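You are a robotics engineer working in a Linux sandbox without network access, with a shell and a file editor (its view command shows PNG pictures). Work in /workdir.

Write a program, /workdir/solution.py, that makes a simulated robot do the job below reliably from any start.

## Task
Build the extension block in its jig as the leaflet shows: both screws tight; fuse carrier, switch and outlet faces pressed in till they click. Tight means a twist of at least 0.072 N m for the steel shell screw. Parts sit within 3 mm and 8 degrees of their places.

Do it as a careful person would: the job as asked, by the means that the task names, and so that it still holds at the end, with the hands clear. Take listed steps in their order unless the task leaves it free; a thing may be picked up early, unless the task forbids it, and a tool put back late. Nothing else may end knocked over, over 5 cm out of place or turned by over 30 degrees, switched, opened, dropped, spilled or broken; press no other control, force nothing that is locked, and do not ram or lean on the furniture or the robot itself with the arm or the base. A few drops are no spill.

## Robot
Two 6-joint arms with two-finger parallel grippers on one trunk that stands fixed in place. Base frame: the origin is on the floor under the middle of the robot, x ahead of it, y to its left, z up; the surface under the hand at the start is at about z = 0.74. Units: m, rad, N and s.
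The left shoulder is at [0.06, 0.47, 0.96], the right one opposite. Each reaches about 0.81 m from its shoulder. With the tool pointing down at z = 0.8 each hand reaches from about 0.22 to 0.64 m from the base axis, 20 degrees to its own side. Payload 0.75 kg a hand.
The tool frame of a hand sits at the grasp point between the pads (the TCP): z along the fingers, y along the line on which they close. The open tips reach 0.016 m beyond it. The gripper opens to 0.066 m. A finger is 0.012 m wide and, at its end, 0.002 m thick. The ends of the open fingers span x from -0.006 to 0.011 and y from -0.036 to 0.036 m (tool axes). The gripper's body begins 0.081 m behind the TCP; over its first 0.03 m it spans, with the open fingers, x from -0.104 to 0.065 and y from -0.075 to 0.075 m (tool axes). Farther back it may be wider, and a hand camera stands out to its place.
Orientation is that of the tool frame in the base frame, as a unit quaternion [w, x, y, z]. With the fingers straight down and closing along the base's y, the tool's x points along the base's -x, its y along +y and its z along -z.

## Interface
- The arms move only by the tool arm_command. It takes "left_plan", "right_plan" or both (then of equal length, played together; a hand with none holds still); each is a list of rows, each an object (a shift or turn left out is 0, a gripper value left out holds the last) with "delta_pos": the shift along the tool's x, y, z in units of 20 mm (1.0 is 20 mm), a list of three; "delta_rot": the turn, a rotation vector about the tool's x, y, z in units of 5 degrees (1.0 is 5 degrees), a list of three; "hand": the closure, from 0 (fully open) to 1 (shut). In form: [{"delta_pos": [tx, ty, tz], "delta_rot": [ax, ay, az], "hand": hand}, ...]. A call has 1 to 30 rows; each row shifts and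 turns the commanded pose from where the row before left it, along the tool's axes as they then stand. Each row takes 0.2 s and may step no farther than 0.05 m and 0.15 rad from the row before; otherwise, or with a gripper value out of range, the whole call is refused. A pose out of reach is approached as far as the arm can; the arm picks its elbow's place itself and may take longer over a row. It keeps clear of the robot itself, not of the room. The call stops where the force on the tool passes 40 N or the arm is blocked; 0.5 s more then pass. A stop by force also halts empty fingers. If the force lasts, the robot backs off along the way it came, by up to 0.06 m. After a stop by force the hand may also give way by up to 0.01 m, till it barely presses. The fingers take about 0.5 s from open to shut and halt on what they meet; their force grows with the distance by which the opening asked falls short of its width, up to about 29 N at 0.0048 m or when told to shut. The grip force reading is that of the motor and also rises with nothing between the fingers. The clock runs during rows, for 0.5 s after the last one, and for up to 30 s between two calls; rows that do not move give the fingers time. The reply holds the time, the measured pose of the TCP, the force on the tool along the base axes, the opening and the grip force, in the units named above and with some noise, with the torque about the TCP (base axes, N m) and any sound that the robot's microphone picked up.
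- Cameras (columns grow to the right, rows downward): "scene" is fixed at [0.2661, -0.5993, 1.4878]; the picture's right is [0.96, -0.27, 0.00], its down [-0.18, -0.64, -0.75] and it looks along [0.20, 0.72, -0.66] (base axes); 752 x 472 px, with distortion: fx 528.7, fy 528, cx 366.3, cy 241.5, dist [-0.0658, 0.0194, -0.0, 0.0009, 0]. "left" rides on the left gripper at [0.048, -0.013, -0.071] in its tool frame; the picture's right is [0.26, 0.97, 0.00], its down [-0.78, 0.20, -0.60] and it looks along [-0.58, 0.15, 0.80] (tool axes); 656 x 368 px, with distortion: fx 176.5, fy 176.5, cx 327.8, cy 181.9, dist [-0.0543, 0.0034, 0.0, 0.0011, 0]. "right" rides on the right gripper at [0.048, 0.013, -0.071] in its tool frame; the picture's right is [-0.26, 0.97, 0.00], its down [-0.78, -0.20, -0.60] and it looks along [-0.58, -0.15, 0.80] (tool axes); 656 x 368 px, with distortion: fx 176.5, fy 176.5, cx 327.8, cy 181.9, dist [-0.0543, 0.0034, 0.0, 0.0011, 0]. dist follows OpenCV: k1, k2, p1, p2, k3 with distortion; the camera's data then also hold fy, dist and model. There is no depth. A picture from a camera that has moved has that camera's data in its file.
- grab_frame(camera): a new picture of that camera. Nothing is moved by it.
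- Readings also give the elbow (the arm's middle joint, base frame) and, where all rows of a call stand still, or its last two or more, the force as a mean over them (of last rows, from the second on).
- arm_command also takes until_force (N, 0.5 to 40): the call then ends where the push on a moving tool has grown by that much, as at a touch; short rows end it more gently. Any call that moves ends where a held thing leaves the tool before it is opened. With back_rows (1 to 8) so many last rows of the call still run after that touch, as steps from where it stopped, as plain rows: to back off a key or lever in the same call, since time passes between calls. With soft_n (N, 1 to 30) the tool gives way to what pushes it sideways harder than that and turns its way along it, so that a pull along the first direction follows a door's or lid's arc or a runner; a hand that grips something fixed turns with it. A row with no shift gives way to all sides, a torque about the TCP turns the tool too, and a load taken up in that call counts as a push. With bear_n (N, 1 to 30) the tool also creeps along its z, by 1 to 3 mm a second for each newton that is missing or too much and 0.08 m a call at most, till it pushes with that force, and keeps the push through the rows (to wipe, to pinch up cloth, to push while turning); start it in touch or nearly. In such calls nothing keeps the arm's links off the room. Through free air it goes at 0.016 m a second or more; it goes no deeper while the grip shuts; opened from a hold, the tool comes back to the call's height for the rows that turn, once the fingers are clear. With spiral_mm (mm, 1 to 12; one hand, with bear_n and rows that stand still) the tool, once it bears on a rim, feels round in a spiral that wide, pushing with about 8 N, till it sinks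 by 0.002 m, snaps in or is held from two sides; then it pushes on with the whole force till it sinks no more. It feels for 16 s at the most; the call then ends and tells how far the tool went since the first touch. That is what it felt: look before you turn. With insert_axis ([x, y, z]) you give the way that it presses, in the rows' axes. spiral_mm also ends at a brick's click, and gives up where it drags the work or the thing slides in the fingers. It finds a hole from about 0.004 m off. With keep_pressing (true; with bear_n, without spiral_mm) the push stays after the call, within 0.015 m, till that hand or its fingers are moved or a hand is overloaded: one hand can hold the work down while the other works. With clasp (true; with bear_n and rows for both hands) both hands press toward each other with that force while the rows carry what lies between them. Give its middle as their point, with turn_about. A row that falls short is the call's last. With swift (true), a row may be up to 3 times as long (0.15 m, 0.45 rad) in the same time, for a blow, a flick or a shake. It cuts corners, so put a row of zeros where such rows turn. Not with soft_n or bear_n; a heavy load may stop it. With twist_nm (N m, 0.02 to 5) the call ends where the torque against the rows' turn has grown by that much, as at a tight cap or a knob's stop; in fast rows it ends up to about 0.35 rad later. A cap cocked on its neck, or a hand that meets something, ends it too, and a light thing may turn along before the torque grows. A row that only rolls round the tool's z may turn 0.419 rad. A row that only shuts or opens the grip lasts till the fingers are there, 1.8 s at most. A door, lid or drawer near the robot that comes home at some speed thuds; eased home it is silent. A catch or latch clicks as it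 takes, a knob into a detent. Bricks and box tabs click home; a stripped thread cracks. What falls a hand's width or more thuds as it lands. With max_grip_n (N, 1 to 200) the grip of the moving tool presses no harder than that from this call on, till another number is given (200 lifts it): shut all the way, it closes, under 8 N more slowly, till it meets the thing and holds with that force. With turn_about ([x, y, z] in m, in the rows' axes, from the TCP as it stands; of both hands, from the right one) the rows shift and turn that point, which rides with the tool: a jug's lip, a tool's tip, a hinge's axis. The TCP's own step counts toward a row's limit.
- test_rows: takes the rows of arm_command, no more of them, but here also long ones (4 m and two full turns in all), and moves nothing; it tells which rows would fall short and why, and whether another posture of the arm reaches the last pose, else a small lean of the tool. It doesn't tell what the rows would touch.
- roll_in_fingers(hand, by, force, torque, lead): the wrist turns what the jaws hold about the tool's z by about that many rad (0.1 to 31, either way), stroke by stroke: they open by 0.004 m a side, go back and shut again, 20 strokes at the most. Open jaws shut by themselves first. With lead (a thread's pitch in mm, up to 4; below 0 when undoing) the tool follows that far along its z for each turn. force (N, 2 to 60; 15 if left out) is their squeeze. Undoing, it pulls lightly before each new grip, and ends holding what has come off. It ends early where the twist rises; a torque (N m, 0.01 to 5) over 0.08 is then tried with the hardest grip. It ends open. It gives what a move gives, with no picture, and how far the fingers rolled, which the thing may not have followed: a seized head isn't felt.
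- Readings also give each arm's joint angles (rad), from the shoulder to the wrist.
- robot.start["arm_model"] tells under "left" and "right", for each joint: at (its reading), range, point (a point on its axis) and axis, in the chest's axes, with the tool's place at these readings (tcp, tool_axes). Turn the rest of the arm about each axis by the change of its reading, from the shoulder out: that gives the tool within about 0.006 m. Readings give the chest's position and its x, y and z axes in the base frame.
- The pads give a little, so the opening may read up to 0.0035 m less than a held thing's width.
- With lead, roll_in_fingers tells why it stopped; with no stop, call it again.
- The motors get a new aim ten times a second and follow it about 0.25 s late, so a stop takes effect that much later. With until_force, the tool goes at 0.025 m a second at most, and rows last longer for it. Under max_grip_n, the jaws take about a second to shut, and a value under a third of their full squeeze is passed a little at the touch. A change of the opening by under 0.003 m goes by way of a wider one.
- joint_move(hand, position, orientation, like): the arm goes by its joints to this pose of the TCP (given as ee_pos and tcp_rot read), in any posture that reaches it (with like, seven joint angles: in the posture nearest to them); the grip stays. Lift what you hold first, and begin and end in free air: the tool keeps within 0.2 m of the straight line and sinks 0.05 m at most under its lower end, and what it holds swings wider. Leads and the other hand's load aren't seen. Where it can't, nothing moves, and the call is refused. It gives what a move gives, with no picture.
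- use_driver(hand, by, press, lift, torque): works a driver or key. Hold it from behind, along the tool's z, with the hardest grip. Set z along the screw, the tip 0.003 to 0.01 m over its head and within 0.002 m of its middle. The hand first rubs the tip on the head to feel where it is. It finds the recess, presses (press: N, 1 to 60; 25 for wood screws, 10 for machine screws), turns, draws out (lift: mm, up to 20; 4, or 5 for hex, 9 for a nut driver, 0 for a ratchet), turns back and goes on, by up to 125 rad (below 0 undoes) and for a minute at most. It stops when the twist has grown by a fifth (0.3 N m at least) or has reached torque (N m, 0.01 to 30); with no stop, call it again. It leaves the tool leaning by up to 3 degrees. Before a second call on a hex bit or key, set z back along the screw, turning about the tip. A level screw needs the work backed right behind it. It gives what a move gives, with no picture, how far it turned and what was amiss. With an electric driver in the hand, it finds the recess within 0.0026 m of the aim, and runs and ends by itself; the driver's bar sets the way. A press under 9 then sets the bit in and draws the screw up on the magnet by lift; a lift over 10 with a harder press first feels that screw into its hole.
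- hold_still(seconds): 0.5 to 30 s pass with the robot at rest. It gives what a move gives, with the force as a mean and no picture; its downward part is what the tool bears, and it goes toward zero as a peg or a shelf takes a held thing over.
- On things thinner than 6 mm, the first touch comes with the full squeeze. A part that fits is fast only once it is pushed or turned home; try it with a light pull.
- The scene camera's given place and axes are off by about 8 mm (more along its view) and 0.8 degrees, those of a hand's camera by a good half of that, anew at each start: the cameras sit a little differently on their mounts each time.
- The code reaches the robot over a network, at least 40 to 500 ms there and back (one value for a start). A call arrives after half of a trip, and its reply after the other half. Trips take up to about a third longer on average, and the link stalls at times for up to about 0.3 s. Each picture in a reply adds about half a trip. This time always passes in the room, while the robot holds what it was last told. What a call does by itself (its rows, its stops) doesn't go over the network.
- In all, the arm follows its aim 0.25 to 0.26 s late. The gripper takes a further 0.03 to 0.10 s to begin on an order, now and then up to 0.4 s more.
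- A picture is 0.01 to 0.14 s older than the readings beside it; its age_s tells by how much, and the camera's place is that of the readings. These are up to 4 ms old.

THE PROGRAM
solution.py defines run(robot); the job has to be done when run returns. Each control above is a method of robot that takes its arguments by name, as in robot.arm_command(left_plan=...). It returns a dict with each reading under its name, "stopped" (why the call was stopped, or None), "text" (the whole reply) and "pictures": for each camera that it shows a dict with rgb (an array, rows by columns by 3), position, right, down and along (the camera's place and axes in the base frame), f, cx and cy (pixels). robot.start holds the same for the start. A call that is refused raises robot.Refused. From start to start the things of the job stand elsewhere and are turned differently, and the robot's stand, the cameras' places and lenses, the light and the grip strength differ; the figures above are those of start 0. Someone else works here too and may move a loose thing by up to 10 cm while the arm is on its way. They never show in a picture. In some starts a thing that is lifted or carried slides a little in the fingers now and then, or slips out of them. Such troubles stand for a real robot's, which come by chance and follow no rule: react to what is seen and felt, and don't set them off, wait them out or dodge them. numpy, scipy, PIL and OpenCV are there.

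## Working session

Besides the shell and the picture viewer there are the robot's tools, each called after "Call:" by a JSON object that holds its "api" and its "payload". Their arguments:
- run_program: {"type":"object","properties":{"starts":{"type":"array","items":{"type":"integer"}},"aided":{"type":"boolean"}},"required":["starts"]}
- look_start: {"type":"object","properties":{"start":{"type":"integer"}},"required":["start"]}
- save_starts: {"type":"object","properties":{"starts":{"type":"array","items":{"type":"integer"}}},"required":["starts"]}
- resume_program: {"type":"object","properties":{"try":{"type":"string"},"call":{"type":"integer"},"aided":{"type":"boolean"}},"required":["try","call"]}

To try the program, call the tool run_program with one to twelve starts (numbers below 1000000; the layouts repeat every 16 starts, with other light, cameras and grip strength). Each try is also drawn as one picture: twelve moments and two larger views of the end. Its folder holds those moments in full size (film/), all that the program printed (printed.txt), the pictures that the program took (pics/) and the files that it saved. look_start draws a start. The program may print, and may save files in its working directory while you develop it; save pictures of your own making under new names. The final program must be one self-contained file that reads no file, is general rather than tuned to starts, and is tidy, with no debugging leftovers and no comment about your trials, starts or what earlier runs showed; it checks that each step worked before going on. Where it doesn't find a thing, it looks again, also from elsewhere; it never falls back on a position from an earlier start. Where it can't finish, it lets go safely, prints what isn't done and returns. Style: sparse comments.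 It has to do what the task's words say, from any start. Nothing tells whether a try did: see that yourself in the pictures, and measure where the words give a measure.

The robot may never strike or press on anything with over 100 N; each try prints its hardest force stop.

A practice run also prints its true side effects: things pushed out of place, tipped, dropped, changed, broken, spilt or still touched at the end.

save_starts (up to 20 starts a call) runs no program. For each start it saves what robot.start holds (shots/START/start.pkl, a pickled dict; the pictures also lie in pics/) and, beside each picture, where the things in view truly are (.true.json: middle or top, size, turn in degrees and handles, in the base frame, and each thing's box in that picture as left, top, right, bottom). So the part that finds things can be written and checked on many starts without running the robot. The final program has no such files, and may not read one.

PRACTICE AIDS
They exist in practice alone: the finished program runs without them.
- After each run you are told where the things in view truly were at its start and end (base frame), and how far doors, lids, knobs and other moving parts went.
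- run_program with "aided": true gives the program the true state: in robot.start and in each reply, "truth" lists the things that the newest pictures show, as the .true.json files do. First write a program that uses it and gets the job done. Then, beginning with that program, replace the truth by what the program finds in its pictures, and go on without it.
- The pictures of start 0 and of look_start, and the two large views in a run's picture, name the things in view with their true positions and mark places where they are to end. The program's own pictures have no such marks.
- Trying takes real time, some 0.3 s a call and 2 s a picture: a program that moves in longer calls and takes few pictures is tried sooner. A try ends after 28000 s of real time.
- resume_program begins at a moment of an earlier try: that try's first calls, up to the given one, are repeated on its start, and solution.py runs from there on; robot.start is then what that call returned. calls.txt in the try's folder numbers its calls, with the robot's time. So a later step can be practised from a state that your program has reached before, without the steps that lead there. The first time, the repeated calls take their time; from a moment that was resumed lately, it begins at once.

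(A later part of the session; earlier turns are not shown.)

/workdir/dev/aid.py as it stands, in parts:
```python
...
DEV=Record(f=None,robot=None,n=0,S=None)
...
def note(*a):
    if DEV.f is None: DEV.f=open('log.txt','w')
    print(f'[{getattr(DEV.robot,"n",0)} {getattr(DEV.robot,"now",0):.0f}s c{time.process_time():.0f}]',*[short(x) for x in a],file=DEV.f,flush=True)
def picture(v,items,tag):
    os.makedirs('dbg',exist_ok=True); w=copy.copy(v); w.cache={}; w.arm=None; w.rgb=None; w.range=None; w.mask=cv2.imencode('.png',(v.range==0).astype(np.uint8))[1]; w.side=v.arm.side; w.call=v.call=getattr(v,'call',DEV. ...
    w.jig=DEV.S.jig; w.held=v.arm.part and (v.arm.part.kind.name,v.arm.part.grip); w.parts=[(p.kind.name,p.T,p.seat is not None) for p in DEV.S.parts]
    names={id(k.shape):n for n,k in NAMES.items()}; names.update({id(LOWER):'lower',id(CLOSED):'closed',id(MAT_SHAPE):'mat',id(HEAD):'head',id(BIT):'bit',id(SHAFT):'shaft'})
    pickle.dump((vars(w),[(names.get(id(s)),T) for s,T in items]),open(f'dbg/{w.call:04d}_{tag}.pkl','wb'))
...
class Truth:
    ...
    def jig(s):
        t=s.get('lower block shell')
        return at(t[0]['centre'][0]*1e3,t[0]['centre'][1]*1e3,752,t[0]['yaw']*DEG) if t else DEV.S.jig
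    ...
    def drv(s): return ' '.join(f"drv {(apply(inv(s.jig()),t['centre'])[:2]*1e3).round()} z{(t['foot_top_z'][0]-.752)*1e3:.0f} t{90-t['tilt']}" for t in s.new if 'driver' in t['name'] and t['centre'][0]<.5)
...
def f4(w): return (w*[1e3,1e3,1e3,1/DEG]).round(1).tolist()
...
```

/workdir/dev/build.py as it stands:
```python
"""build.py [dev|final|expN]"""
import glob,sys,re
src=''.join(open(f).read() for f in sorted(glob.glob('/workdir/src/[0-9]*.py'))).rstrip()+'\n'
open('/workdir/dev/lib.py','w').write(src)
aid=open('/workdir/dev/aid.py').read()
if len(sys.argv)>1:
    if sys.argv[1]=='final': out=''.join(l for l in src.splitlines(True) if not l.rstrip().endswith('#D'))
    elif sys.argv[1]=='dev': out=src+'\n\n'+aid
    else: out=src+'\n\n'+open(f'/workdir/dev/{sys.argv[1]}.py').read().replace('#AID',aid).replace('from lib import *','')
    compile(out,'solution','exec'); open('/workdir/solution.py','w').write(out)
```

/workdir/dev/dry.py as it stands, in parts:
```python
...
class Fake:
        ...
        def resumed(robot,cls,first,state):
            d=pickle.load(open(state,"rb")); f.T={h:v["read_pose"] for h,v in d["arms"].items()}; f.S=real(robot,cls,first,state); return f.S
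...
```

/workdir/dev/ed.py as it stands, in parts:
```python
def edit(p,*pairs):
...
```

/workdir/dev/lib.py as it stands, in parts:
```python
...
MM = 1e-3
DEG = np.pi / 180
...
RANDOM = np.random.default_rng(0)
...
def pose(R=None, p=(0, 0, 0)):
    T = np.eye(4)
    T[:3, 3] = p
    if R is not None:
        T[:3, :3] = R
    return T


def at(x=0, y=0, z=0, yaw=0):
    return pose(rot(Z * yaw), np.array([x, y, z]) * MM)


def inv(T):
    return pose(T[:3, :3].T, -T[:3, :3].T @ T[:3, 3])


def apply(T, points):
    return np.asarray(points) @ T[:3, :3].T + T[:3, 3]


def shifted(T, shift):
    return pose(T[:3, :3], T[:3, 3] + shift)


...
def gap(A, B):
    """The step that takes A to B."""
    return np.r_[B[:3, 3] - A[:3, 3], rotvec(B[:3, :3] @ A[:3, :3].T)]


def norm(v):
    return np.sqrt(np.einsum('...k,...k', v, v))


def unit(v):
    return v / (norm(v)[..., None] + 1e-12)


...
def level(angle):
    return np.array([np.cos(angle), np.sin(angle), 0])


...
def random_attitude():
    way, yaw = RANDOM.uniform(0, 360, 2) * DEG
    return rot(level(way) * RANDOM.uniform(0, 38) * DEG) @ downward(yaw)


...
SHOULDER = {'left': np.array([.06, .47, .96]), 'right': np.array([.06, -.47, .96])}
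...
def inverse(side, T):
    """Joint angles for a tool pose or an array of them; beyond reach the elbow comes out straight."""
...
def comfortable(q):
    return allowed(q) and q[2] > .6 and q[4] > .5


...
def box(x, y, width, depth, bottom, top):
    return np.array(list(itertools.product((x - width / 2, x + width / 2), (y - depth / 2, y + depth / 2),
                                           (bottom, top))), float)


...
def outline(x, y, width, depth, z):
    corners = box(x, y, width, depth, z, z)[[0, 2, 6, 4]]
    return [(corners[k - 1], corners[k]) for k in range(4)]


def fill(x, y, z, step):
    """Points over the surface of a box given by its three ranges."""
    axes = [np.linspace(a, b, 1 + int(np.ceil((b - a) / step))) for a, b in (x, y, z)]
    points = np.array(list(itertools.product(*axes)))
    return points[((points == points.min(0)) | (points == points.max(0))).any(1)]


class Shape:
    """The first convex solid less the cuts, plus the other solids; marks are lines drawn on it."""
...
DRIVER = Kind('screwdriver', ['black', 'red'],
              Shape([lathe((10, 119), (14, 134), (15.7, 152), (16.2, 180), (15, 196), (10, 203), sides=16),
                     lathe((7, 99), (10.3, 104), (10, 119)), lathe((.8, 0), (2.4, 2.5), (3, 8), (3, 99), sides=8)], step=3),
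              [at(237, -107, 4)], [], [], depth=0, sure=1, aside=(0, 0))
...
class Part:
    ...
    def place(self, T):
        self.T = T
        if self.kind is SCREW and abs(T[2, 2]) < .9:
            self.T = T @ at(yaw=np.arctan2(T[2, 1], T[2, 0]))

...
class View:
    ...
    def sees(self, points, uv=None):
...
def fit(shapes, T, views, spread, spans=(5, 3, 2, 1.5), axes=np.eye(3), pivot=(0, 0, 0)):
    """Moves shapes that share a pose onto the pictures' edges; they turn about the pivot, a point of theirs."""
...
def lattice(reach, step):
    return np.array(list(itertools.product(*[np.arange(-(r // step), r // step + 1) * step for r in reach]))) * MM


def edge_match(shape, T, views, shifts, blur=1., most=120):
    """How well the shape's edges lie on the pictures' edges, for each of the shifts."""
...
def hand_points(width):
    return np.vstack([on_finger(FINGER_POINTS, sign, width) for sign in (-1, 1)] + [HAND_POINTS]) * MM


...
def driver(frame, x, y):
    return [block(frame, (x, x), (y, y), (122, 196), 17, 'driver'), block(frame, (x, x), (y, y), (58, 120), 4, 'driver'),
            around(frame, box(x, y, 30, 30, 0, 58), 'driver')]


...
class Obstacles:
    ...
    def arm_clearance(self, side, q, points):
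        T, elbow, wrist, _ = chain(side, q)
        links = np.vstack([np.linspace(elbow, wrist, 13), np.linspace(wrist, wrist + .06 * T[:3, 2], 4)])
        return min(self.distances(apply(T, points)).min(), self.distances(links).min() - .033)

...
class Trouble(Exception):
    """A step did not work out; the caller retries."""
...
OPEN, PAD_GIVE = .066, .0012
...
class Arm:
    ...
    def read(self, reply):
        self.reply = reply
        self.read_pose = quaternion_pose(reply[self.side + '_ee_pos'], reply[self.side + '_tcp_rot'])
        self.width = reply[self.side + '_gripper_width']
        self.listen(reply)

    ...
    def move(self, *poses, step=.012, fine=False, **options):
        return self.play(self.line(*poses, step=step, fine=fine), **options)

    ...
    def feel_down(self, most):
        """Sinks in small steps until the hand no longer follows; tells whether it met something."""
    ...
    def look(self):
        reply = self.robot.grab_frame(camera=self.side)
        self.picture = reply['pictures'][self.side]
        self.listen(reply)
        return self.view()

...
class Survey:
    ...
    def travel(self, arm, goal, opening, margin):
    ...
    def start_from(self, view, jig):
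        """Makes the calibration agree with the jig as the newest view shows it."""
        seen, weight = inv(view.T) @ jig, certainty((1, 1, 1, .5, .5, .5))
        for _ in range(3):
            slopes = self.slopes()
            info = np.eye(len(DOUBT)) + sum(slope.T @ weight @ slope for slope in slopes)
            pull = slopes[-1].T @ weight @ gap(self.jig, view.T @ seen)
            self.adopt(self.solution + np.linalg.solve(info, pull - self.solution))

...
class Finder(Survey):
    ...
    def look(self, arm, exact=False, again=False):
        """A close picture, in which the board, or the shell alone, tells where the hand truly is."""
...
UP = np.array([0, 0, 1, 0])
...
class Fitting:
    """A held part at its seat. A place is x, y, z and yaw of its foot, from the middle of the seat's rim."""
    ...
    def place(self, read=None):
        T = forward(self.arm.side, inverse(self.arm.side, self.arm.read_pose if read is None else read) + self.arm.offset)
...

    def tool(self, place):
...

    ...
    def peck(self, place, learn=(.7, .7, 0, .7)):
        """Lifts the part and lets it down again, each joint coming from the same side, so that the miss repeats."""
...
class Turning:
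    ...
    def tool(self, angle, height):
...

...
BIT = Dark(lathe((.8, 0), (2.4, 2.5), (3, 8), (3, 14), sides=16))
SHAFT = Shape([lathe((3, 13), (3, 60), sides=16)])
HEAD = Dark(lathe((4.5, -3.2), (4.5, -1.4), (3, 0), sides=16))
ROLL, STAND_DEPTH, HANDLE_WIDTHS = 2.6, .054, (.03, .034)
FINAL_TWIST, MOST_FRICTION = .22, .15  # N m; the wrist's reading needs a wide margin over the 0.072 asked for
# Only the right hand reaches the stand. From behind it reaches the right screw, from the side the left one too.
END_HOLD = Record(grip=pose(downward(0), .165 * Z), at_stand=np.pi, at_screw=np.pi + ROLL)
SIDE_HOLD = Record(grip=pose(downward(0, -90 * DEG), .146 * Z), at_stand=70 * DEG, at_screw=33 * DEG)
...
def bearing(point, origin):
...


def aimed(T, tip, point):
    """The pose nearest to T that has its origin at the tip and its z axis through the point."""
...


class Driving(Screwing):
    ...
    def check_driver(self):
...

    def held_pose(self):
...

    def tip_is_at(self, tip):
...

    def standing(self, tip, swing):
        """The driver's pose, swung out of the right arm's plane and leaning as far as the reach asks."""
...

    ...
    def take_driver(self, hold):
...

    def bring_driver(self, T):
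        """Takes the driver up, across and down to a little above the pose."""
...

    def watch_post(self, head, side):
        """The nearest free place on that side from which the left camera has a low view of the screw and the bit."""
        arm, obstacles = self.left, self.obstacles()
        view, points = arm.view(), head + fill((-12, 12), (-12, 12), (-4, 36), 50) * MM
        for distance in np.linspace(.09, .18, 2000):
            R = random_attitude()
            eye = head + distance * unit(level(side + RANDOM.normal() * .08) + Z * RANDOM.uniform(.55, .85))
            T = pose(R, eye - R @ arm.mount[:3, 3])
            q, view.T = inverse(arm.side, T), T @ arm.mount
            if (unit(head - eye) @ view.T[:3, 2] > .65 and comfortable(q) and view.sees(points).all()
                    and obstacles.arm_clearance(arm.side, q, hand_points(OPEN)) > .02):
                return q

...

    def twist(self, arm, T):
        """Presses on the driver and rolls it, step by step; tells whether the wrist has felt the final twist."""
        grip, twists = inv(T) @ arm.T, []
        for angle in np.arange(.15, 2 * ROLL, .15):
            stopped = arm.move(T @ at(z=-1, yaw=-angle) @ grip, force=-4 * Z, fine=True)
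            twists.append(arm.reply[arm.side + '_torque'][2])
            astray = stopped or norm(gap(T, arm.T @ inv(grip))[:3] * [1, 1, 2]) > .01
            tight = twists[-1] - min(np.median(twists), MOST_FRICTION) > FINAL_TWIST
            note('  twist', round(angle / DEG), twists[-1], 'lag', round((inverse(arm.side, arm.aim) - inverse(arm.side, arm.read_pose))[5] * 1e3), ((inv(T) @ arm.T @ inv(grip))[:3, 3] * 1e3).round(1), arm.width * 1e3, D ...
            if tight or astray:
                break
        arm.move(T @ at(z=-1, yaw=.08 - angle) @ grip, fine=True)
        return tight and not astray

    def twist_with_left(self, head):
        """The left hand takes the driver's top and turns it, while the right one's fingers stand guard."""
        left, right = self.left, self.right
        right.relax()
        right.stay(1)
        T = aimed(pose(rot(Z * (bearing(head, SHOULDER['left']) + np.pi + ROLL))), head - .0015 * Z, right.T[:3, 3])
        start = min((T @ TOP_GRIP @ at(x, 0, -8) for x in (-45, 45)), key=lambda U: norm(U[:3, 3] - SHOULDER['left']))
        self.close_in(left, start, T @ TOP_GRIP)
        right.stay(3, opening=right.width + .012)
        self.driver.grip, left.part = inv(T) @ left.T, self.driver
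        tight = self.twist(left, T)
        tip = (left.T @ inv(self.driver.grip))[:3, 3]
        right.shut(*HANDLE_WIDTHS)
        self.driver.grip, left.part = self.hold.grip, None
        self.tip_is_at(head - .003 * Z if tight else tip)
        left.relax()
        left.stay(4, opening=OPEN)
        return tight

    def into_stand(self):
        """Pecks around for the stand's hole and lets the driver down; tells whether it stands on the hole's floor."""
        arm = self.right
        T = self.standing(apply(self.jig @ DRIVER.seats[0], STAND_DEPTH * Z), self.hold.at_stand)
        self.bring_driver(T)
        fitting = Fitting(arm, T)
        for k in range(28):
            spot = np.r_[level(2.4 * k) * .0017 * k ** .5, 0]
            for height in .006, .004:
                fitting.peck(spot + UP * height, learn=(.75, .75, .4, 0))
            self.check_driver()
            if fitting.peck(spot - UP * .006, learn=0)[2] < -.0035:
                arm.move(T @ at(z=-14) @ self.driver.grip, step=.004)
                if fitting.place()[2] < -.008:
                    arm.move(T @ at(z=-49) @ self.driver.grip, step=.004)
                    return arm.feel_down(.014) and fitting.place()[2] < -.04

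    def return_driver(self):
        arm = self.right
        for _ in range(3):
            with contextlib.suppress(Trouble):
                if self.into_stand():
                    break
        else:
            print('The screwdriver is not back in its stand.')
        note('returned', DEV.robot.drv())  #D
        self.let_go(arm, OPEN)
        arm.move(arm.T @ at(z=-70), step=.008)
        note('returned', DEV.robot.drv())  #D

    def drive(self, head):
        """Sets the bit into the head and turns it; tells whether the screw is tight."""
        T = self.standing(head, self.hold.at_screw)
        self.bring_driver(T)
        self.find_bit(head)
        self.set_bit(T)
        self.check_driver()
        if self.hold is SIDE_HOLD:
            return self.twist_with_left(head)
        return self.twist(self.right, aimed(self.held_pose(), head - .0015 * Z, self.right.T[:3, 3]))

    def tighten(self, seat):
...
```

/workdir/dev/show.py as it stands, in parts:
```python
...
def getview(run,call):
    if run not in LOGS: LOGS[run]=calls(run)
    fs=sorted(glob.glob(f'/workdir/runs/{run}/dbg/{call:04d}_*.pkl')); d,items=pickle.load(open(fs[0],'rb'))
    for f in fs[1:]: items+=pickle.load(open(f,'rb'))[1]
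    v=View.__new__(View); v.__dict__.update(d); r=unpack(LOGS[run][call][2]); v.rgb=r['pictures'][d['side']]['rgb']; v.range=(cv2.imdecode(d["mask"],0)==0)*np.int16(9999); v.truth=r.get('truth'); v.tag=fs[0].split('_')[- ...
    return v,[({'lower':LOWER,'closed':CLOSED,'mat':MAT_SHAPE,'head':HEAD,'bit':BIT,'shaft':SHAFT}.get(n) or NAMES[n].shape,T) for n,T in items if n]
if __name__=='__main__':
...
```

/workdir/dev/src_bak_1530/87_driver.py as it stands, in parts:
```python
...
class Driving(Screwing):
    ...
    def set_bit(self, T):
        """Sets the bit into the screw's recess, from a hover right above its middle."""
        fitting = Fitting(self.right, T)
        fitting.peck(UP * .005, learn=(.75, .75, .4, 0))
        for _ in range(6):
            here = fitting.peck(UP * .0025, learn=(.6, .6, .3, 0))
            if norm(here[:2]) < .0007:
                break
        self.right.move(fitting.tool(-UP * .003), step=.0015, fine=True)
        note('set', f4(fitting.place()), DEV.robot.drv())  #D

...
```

```bash
cd /workdir/dev; PYTHONPATH=. python3 - <<'EOF'
from ed import edit
edit('87_driver.py',
("ROLL, STAND_DEPTH","POST = Shape([box(0, 0, 30, 30, -58, 0)], marks=outline(0, 0, 7, 7, 0))\nROLL, STAND_DEPTH"),
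("at_stand=np.pi, at_screw","at_stand=1.5 * np.pi, at_screw"),
(("    def watch_post(","    def twist(self"),'''    def lookout(self, spot, side):
        """The nearest free place on that side from which the left camera has a low view of the spot and the bit."""
        arm, obstacles = self.left, self.obstacles()
        view, points = arm.view(), spot + fill((-12, 12), (-12, 12), (-4, 36), 50) * MM
        for distance in np.linspace(.09, .26, 4000):
            R = random_attitude()
            eye = spot + distance * unit(level(side + RANDOM.normal() * .08) + Z * RANDOM.uniform(.55, .85))
            T = pose(R, eye - R @ arm.mount[:3, 3])
            q, view.T = inverse(arm.side, T), T @ arm.mount
            if (unit(spot - eye) @ view.T[:3, 2] > .65 and comfortable(q) and view.sees(points).all()
                    and obstacles.arm_clearance(arm.side, q, hand_points(OPEN)) > .02):
                return q
        raise Trouble('no place to look from')

    def watch(self, mark, spot):
        """A picture from the left hand, set right by the mark that stands at the spot."""
        view, T = self.look(self.left), pose(self.jig[:3, :3], spot)
        shifts = lattice((4, 4, 0), .5) * (1 + (mark is POST))
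        T = shifted(T, shifts[np.argmax(edge_match(mark, T, [view], shifts, .9) - (norm(shifts) / shifts.max() / 4) ** 2)])
        found = fit([mark], T, [view], (1, 1, .1, .01, .01, .01), (2, 1.5))
        view.T = shifted(view.T, spot - found.T[:3, 3])
        note('  watch', found.score, ((found.T[:3, 3] - spot) * 1e3).round(1), 'from', ((view.T[:3, 3] - spot) * 1e3).round())  #D
        return view

    def find_bit(self, mark, spot):
        """Looks at the bit over a mark from three sides and takes note of how the driver sits in the right hand."""
        views = []
        for side in bearing(SHOULDER['left'], spot) + np.array([1, 0, -1]) * (30 if mark is POST else 45) * DEG:
            with contextlib.suppress(Trouble):
                self.travel(self.left, self.lookout(spot, side), OPEN, .017)
                views.append(self.watch(mark, spot))
        if len(views) < 2:
            raise Trouble('the bit cannot be looked at')
        T = self.held_pose()
        for reach in (21, 21, 6), (3, 3, 2):
            shifts = lattice(reach, max(reach[0] / 14, .3))
            match = sum(edge_match(shape, T, views, shifts, 1.) for shape in (BIT, SHAFT)) - (norm(shifts) / .06) ** 2
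            found = fit([BIT, SHAFT], shifted(T, shifts[match.argmax()]), views, (1, 1, 1, .5, .5, .01), (2, 1.5))
            T = aimed(T, found.T[:3, 3], self.right.T[:3, 3])
        note(' tip', found.score, ((T[:3, 3] - spot) * 1e3).round(1), 'local', (apply(inv(self.right.T), T[:3, 3]) * 1e3).round(1), DEV.robot.drv())  #D
        [picture(view, [(mark, pose(self.jig[:3, :3], spot)), (BIT, found.T), (SHAFT, found.T)], 'bit') for view in views]  #D
        if found.score < .15:
            raise Trouble('the bit was not found')
        self.tip_is_at(T[:3, 3])

    def set_bit(self, T, depth):
        """Lets the bit down by so much, from a hover right above the pose; returns how deep it has gone."""
        fitting = Fitting(self.right, T)
        fitting.peck(UP * .006, learn=(.75, .75, .4, 0))
        for k in range(9):
            if norm(fitting.peck(UP * .003, learn=(.5, .5, .3, 0))[:2]) < .0007 + .0001 * k:
                break
        self.right.move(fitting.tool(-UP * depth), step=.0015, fine=True)
        note('set', f4(fitting.place()), DEV.robot.drv())  #D
        self.check_driver()
        return -fitting.place()[2]

'''),
(("    def into_stand(","    def return_driver"),'''    def into_stand(self):
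        """Lets the driver down into the stand's hole; tells whether it stands on the hole's floor."""
        arm = self.right
        T = self.standing(apply(self.jig @ DRIVER.seats[0], STAND_DEPTH * Z), self.hold.at_stand)
        self.bring_driver(T)
        self.find_bit(POST, T[:3, 3])
        if any(self.set_bit(T, .005) > .0027 for _ in range(2)):
            for depth in 12, 49:
                arm.move(T @ at(z=-depth) @ self.driver.grip, step=.004)
                note('  down', (gap(T, self.held_pose()) * 1e3).round(1), DEV.robot.drv())  #D
                if gap(self.held_pose(), T)[2] < .6 * depth * MM:
                    return False
            return arm.feel_down(.014)

'''),
("        for _ in range(3):\n            with contextlib.suppress(Trouble):\n                if self.into","        for _ in range(6):\n            with contextlib.suppress(Trouble):\n                if self.into"),
("""        self.find_bit(head)
        self.set_bit(T)
        self.check_driver()
        if self.hold is SIDE_HOLD:
            return self.twist_with_left(head)
        return self.twist(self.right, aimed(self.held_pose(), head - .0015 * Z, self.right.T[:3, 3]))
""","""        self.find_bit(HEAD, head)
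        self.set_bit(T, .003)
        if self.hold is SIDE_HOLD:
            tight = self.twist_with_left(head)
        else:
            tight = self.twist(self.right, aimed(self.held_pose(), head - .0015 * Z, self.right.T[:3, 3]))
        if tight:
            self.tip_is_at(head - .003 * Z)
        return tight
"""),
("self.tip_is_at(head - .003 * Z if tight else tip)","self.tip_is_at(tip)"),
)
a=open('aid.py').read().replace("id(HEAD):'head',","id(HEAD):'head',id(POST):'post',"); open('aid.py','w').write(a)
a=open('show.py').read().replace("'head':HEAD,","'head':HEAD,'post':POST,"); open('show.py','w').write(a)
EOF
cat > exp36.py <<'EOF'
from lib import *
#AID
def run(robot):
    S=resumed(robot,Job,7,'/workdir/runs/021_start23/state/610.pkl'); robot=DEV.robot
    for hold in END_HOLD,SIDE_HOLD:
        S.take_driver(hold)
        S.tip_is_at(S.held_pose()[:3,3]+.01*unit(np.cross(S.right.T[:3,1],Z)))
        S.return_driver()
EOF
python3 build.py exp36; timeout 200 python3 dry.py 7 | tail -5; tail -22 /tmp/dry7/log.txt | cut -c1-150
```

```text
7 cpu 3 time 128 calls 64 pics 10
[27 52s c2] set [0.0, 0.0, -5.0, -0.0] drv [ 237. -106.] z4 t2
[28 53s c2]   down [ -0.   0. -12.   0.   0.   0.] drv [ 237. -106.] z4 t2
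[29 55s c2]   down [ -0.   0. -49.   0.   0.   0.] drv [ 237. -106.] z4 t2
[29 55s c2] returned drv [ 237. -106.] z4 t2
[32 60s c2] returned drv [ 237. -106.] z4 t2
[38 79s c2]    look 0.75 269 [0. 0. 0. 0. 0. 0.]
[42 85s c2] driver right 29.0 [-0. -0.  0.  0.  0.  0.] drv [ 237. -106.] z4 t2
[47 91s c2]    look 0.75 199 [-0.  0.  0.  0.  0.  0.]
[50 98s c3]    look 0.75 293 [ 0. -0.  0.  0.  0.  0.]
[50 98s c3]   watch 0.75 [0. 0. 0.] from [-114.   92.   84.]
[53 107s c3]    look 0.75 96 [ 0.  0. -0.  0.  0.  0.]
[53 107s c3]   watch 0.75 [0. 0. 0.] from [-41. 104.  58.]
[56 114s c3]    look 0.75 168 [0. 0. 0. 0. 0. 0.]
[56 114s c3]   watch 0.75 [0. 0. 0.] from [ 24. 104.  51.]
[56 114s c3]  tip 0.75 [-0.  0. 10.] local [-146.    0.  -10.] drv [ 237. -106.] z4 t2
[57 117s c3]    peck [0.0, 0.0, 6.0, 0.0] -> [-0.0, 0.0, 6.0, 0.0] miss [-0.0, 0.0, -0.0, 0.0] 132.54 drv [ 237. -106.] z4 t2
[58 119s c3]    peck [0.0, 0.0, 3.0, 0.0] -> [-0.0, 0.0, 3.0, 0.0] miss [-0.0, 0.0, -0.0, 0.0] 132.54 drv [ 237. -106.] z4 t2
[59 121s c3] set [-0.0, 0.0, -5.0, 0.0] drv [ 237. -106.] z4 t2
[60 122s c3]   down [  0.  -0. -12.   0.   0.   0.] drv [ 237. -106.] z4 t2
[61 124s c3]   down [  0.  -0. -49.   0.   0.   0.] drv [ 237. -106.] z4 t2
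[61 124s c3] returned drv [ 237. -106.] z4 t2
[64 128s c3] returned drv [ 237. -106.] z4 t2
```

Call:
{"api": "resume_program", "payload": {"try": "021_start23", "call": 610, "aided": true}}

```text
start 23: the program ran to its end; ended at 1594 s after 95 calls; force stops 0; side effects: none; picture: runs/029_start23/film.png
truly, at the start (base frame, m): grey cord sleeve middle [0.616, -0.078, 0.762], turned -133.0 degrees; upper block shell middle [0.396, -0.011, 0.759], turned -124.0 degrees; brass contact strip middle [0.59, 0.2, 0.761], turned -90.0 degrees; brass contact strip middle [0.55, 0.2, 0.761], turned -90.0 degrees; blue fuse carrier middle [0.484, -0.251, 0.767], turned -168.0 degrees; black mains switch middle [0.413, -0.149, 0.768], turned -116.0 degrees; steel shell screw middle [0.354, -0.221, 0.75], turned 153.0 degrees; steel shell screw middle [0.474, -0.167, 0.762], turned -99.0 degrees; pink outlet face middle [0.469, 0.232, 0.758], turned 57.0 degrees; pink outlet face middle [0.636, 0.272, 0.752], turned -74.0 degrees; pink outlet face middle [0.618, 0.089, 0.758], turned -119.0 degrees; cross screwdriver middle [0.444, -0.242, 0.858], turned 92.0 degrees; extension block work board middle [0.505, -0.005, 0.775], turned -90.0 degrees; cross screwdriver middle [0.574, -0.339, 0.858], turned 92.0 degrees; lower block shell middle [0.55, -0.005, 0.765], turned -90.0 degrees; white socket module middle [0.45, -0.37, 0.765], turned -90.0 degrees
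truly, at the end (base frame, m): grey cord sleeve middle [0.415, -0.11, 0.765], turned -90.0 degrees; upper block shell middle [0.414, -0.004, 0.775], turned -90.0 degrees; brass contact strip middle [0.404, 0.034, 0.764], turned 91.0 degrees; brass contact strip middle [0.422, 0.033, 0.764], turned 91.0 degrees; blue fuse carrier middle [0.414, -0.032, 0.77], turned 90.0 degrees; black mains switch middle [0.415, -0.06, 0.771], turned -89.0 degrees; steel shell screw middle [0.415, -0.083, 0.781], turned 18.0 degrees; pink outlet face middle [0.348, 0.231, 0.758], turned 57.0 degrees; pink outlet face middle [0.299, 0.158, 0.758], turned 91.0 degrees; pink outlet face middle [0.492, 0.088, 0.757], turned -118.0 degrees; cross screwdriver middle [0.311, -0.242, 0.858], turned 75.0 degrees; white socket module middle [0.45, -0.37, 0.765], turned -90.0 degrees; extension block work board middle [0.37, -0.005, 0.775], turned -89.0 degrees; lower block shell middle [0.414, -0.004, 0.765], turned -89.0 degrees; cross screwdriver middle [0.574, -0.339, 0.858], turned 92.0 degrees; grey module frame middle [0.567, -0.445, 0.758], turned -90.0 degrees
```

```bash
cd /workdir; grep -v 'look' runs/029_start23/log.txt | cut -c1-150 | head -90
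```

```text
[10 1386s c1] driver right 33.3 [ 0.4 -0.3 -0.4  4.7 -2.   3.3] drv [ 236. -107.] z4 t1
[18 1402s c1]   watch 0.27 [ 0.3 -4.1  0. ] from [-85.  89.  71.]
[20 1405s c2]   watch 0.26 [ 0.4 -4.5  0. ] from [-34. 119.  87.]
[23 1417s c2]   watch 0.29 [ 2.5 -5.  -0. ] from [ 12. 103.  78.]
[23 1417s c2]  tip 0.27 [ 3.1  1.5 15.9] local [ -9.2  -3.3 157.5] drv [ 240. -106.] z64 t-2
[24 1421s c2]    peck [0.0, 0.0, 6.0, 0.0] -> [-1.2, -0.3, 5.8, -0.1] miss [-0.9, -0.2, -0.1, 0.0] 777.23 drv [ 239. -107.] z57 t-2
[25 1423s c2]    peck [0.0, 0.0, 3.0, 0.0] -> [-0.3, 1.2, 5.7, 0.4] miss [-1.1, 0.3, 0.7, 0.0] 777.68 drv [ 238. -106.] z57 t-2
[26 1426s c2]    peck [0.0, 0.0, 3.0, 0.0] -> [0.5, 0.2, 5.6, 0.0] miss [-0.8, 0.5, 1.5, 0.0] 777.39 drv [ 239. -106.] z57 t-3
[27 1428s c2] set [-0.1, 9.1, 4.3, 0.1] drv [ 237. -104.] z56 t-4
[28 1431s c2]    peck [0.0, 0.0, 6.0, 0.0] -> [0.7, 0.3, 4.4, -0.1] miss [0.5, 0.2, -0.6, 0.0] 776.44 drv [ 241. -108.] z56 t-5
[29 1434s c2]    peck [0.0, 0.0, 3.0, 0.0] -> [0.0, 0.0, 4.0, -0.1] miss [0.5, 0.2, -0.3, 0.0] 776.4 drv [ 241. -108.] z55 t-5
[30 1436s c2] set [-1.0, 4.8, 2.8, -0.3] drv [ 240. -108.] z55 t-6
[39 1459s c3]   watch 0.3 [ 0.5 -5.   0. ] from [-114.   97.  100.]
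[43 1477s c4]   watch 0.36 [-0.8 -5.5  0. ] from [-35. 103.  72.]
[45 1484s c4]   watch 0.36 [ 2.3 -4.6  0. ] from [ 29. 107.  68.]
[45 1484s c5]  tip 0.34 [ -3.4 -19.3   9.5] local [  2.   13.1 158.8] drv [ 246. -108.] z62 t-7
[48 1490s c5]    peck [0.0, 0.0, 6.0, 0.0] -> [-0.2, 0.4, 6.0, 0.2] miss [-0.2, 0.3, 0.0, 0.0] 735.63 drv [ 236. -107.] z60 t0
[49 1493s c5]    peck [0.0, 0.0, 3.0, 0.0] -> [-0.5, 0.4, 3.1, 0.3] miss [-0.4, 0.5, 0.1, 0.0] 735.25 drv [ 236. -107.] z58 t1
[50 1495s c5] set [-1.5, 1.0, -4.1, 0.4] drv [ 235. -108.] z50 t1
[51 1496s c5]   down [ -0.3   1.5 -11.9   7.2  -4.5   5. ] drv [ 235. -108.] z42 t1
[52 1499s c5]   down [  1.2   0.9 -47.1   4.8  -2.4   2.6] drv [ 235. -106.] z7 t1
[56 1504s c5]    felt [-2.2 -1.4 -0.1 -0.1]
[56 1504s c5] returned drv [ 236. -106.] z4 t1
[59 1510s c5] returned drv [ 236. -106.] z4 t1
[71 1544s c5] driver right 29.9 [-0.   0.  -0.8 -4.8  1.7  1.4] drv [ 236. -107.] z4 t1
[79 1560s c5]   watch 0.31 [ 0.2 -4.8  0. ] from [-97. 113.  90.]
[81 1568s c6]   watch 0.26 [ 2.  -5.2 -0. ] from [-41. 104.  81.]
[83 1571s c6]   watch 0.29 [ 3.4 -5.   0. ] from [ 18. 109.  58.]
[83 1571s c6]  tip 0.51 [-2.2  8.7 10.9] local [-145.6    2.1   -1.5] drv [ 233. -105.] z68 t6
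[84 1575s c6]    peck [0.0, 0.0, 6.0, 0.0] -> [-1.7, -1.4, 4.7, 0.3] miss [-1.3, -1.1, -0.5, 0.0] 131.2 drv [ 236. -105.] z63 t2
[85 1578s c6]    peck [0.0, 0.0, 3.0, 0.0] -> [-0.3, 0.6, 2.9, -0.2] miss [-1.4, -0.8, -0.6, 0.0] 131.24 drv [ 236. -108.] z61 t2
[86 1580s c6] set [-0.1, -0.6, -5.3, -0.7] drv [ 236. -108.] z53 t2
[87 1581s c6]   down [  0.7  -0.5 -13.   -1.1  -3.6  -1.3] drv [ 236. -106.] z46 t2
[88 1584s c6]   down [  1.4  -0.8 -50.5  -2.6  -4.3  -3.4] drv [ 236. -106.] z8 t2
[92 1588s c6]    felt [-2.  -2.2 -0.  -0.1]
[92 1588s c6] returned drv [ 237. -106.] z4 t2
[95 1594s c6] returned drv [ 236. -107.] z4 t1
```

```bash
cd /workdir/dev; cat z3.py; python3 z3.py 029_start23
```

```text
from show import *
run=sys.argv[1]; ims=[]; lab=[]
for f in sorted(glob.glob(f'/workdir/runs/{run}/dbg/*_bit.pkl'))[int(sys.argv[2]) if len(sys.argv)>2 else 0:][:12]:
    c=int(f.split('/')[-1][:4]); v,items=getview(run,c); items=[i for i in items if i[0] in (HEAD,BIT,SHAFT)]
    p=v.project(items[0][1][:3,3]+.008*Z).astype(int)
    ims.append(draw(v,items,size=300,crop=[p[0]-35,p[1]-35,p[0]+35,p[1]+35])); lab.append(c); print(c,(v.T[:3,3]-items[0][1][:3,3])*1e3,p)
grid(ims,4,labels=lab)
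18 [-88.464  87.125  55.473] [139  89]
20 [-37.243 117.977  70.837] [152  45]
23 [  9.324 101.737  61.881] [455  52]
39 [-110.387  116.107   90.656] [242 181]
43 [-31.296 122.015  62.223] [433  90]
45 [ 32.715 126.321  58.115] [505 105]
79 [-94.538 103.975  79.033] [302 160]
81 [-38.96   95.364  70.11 ] [432  44]
83 [19.793 99.952 46.976] [455  99]
```

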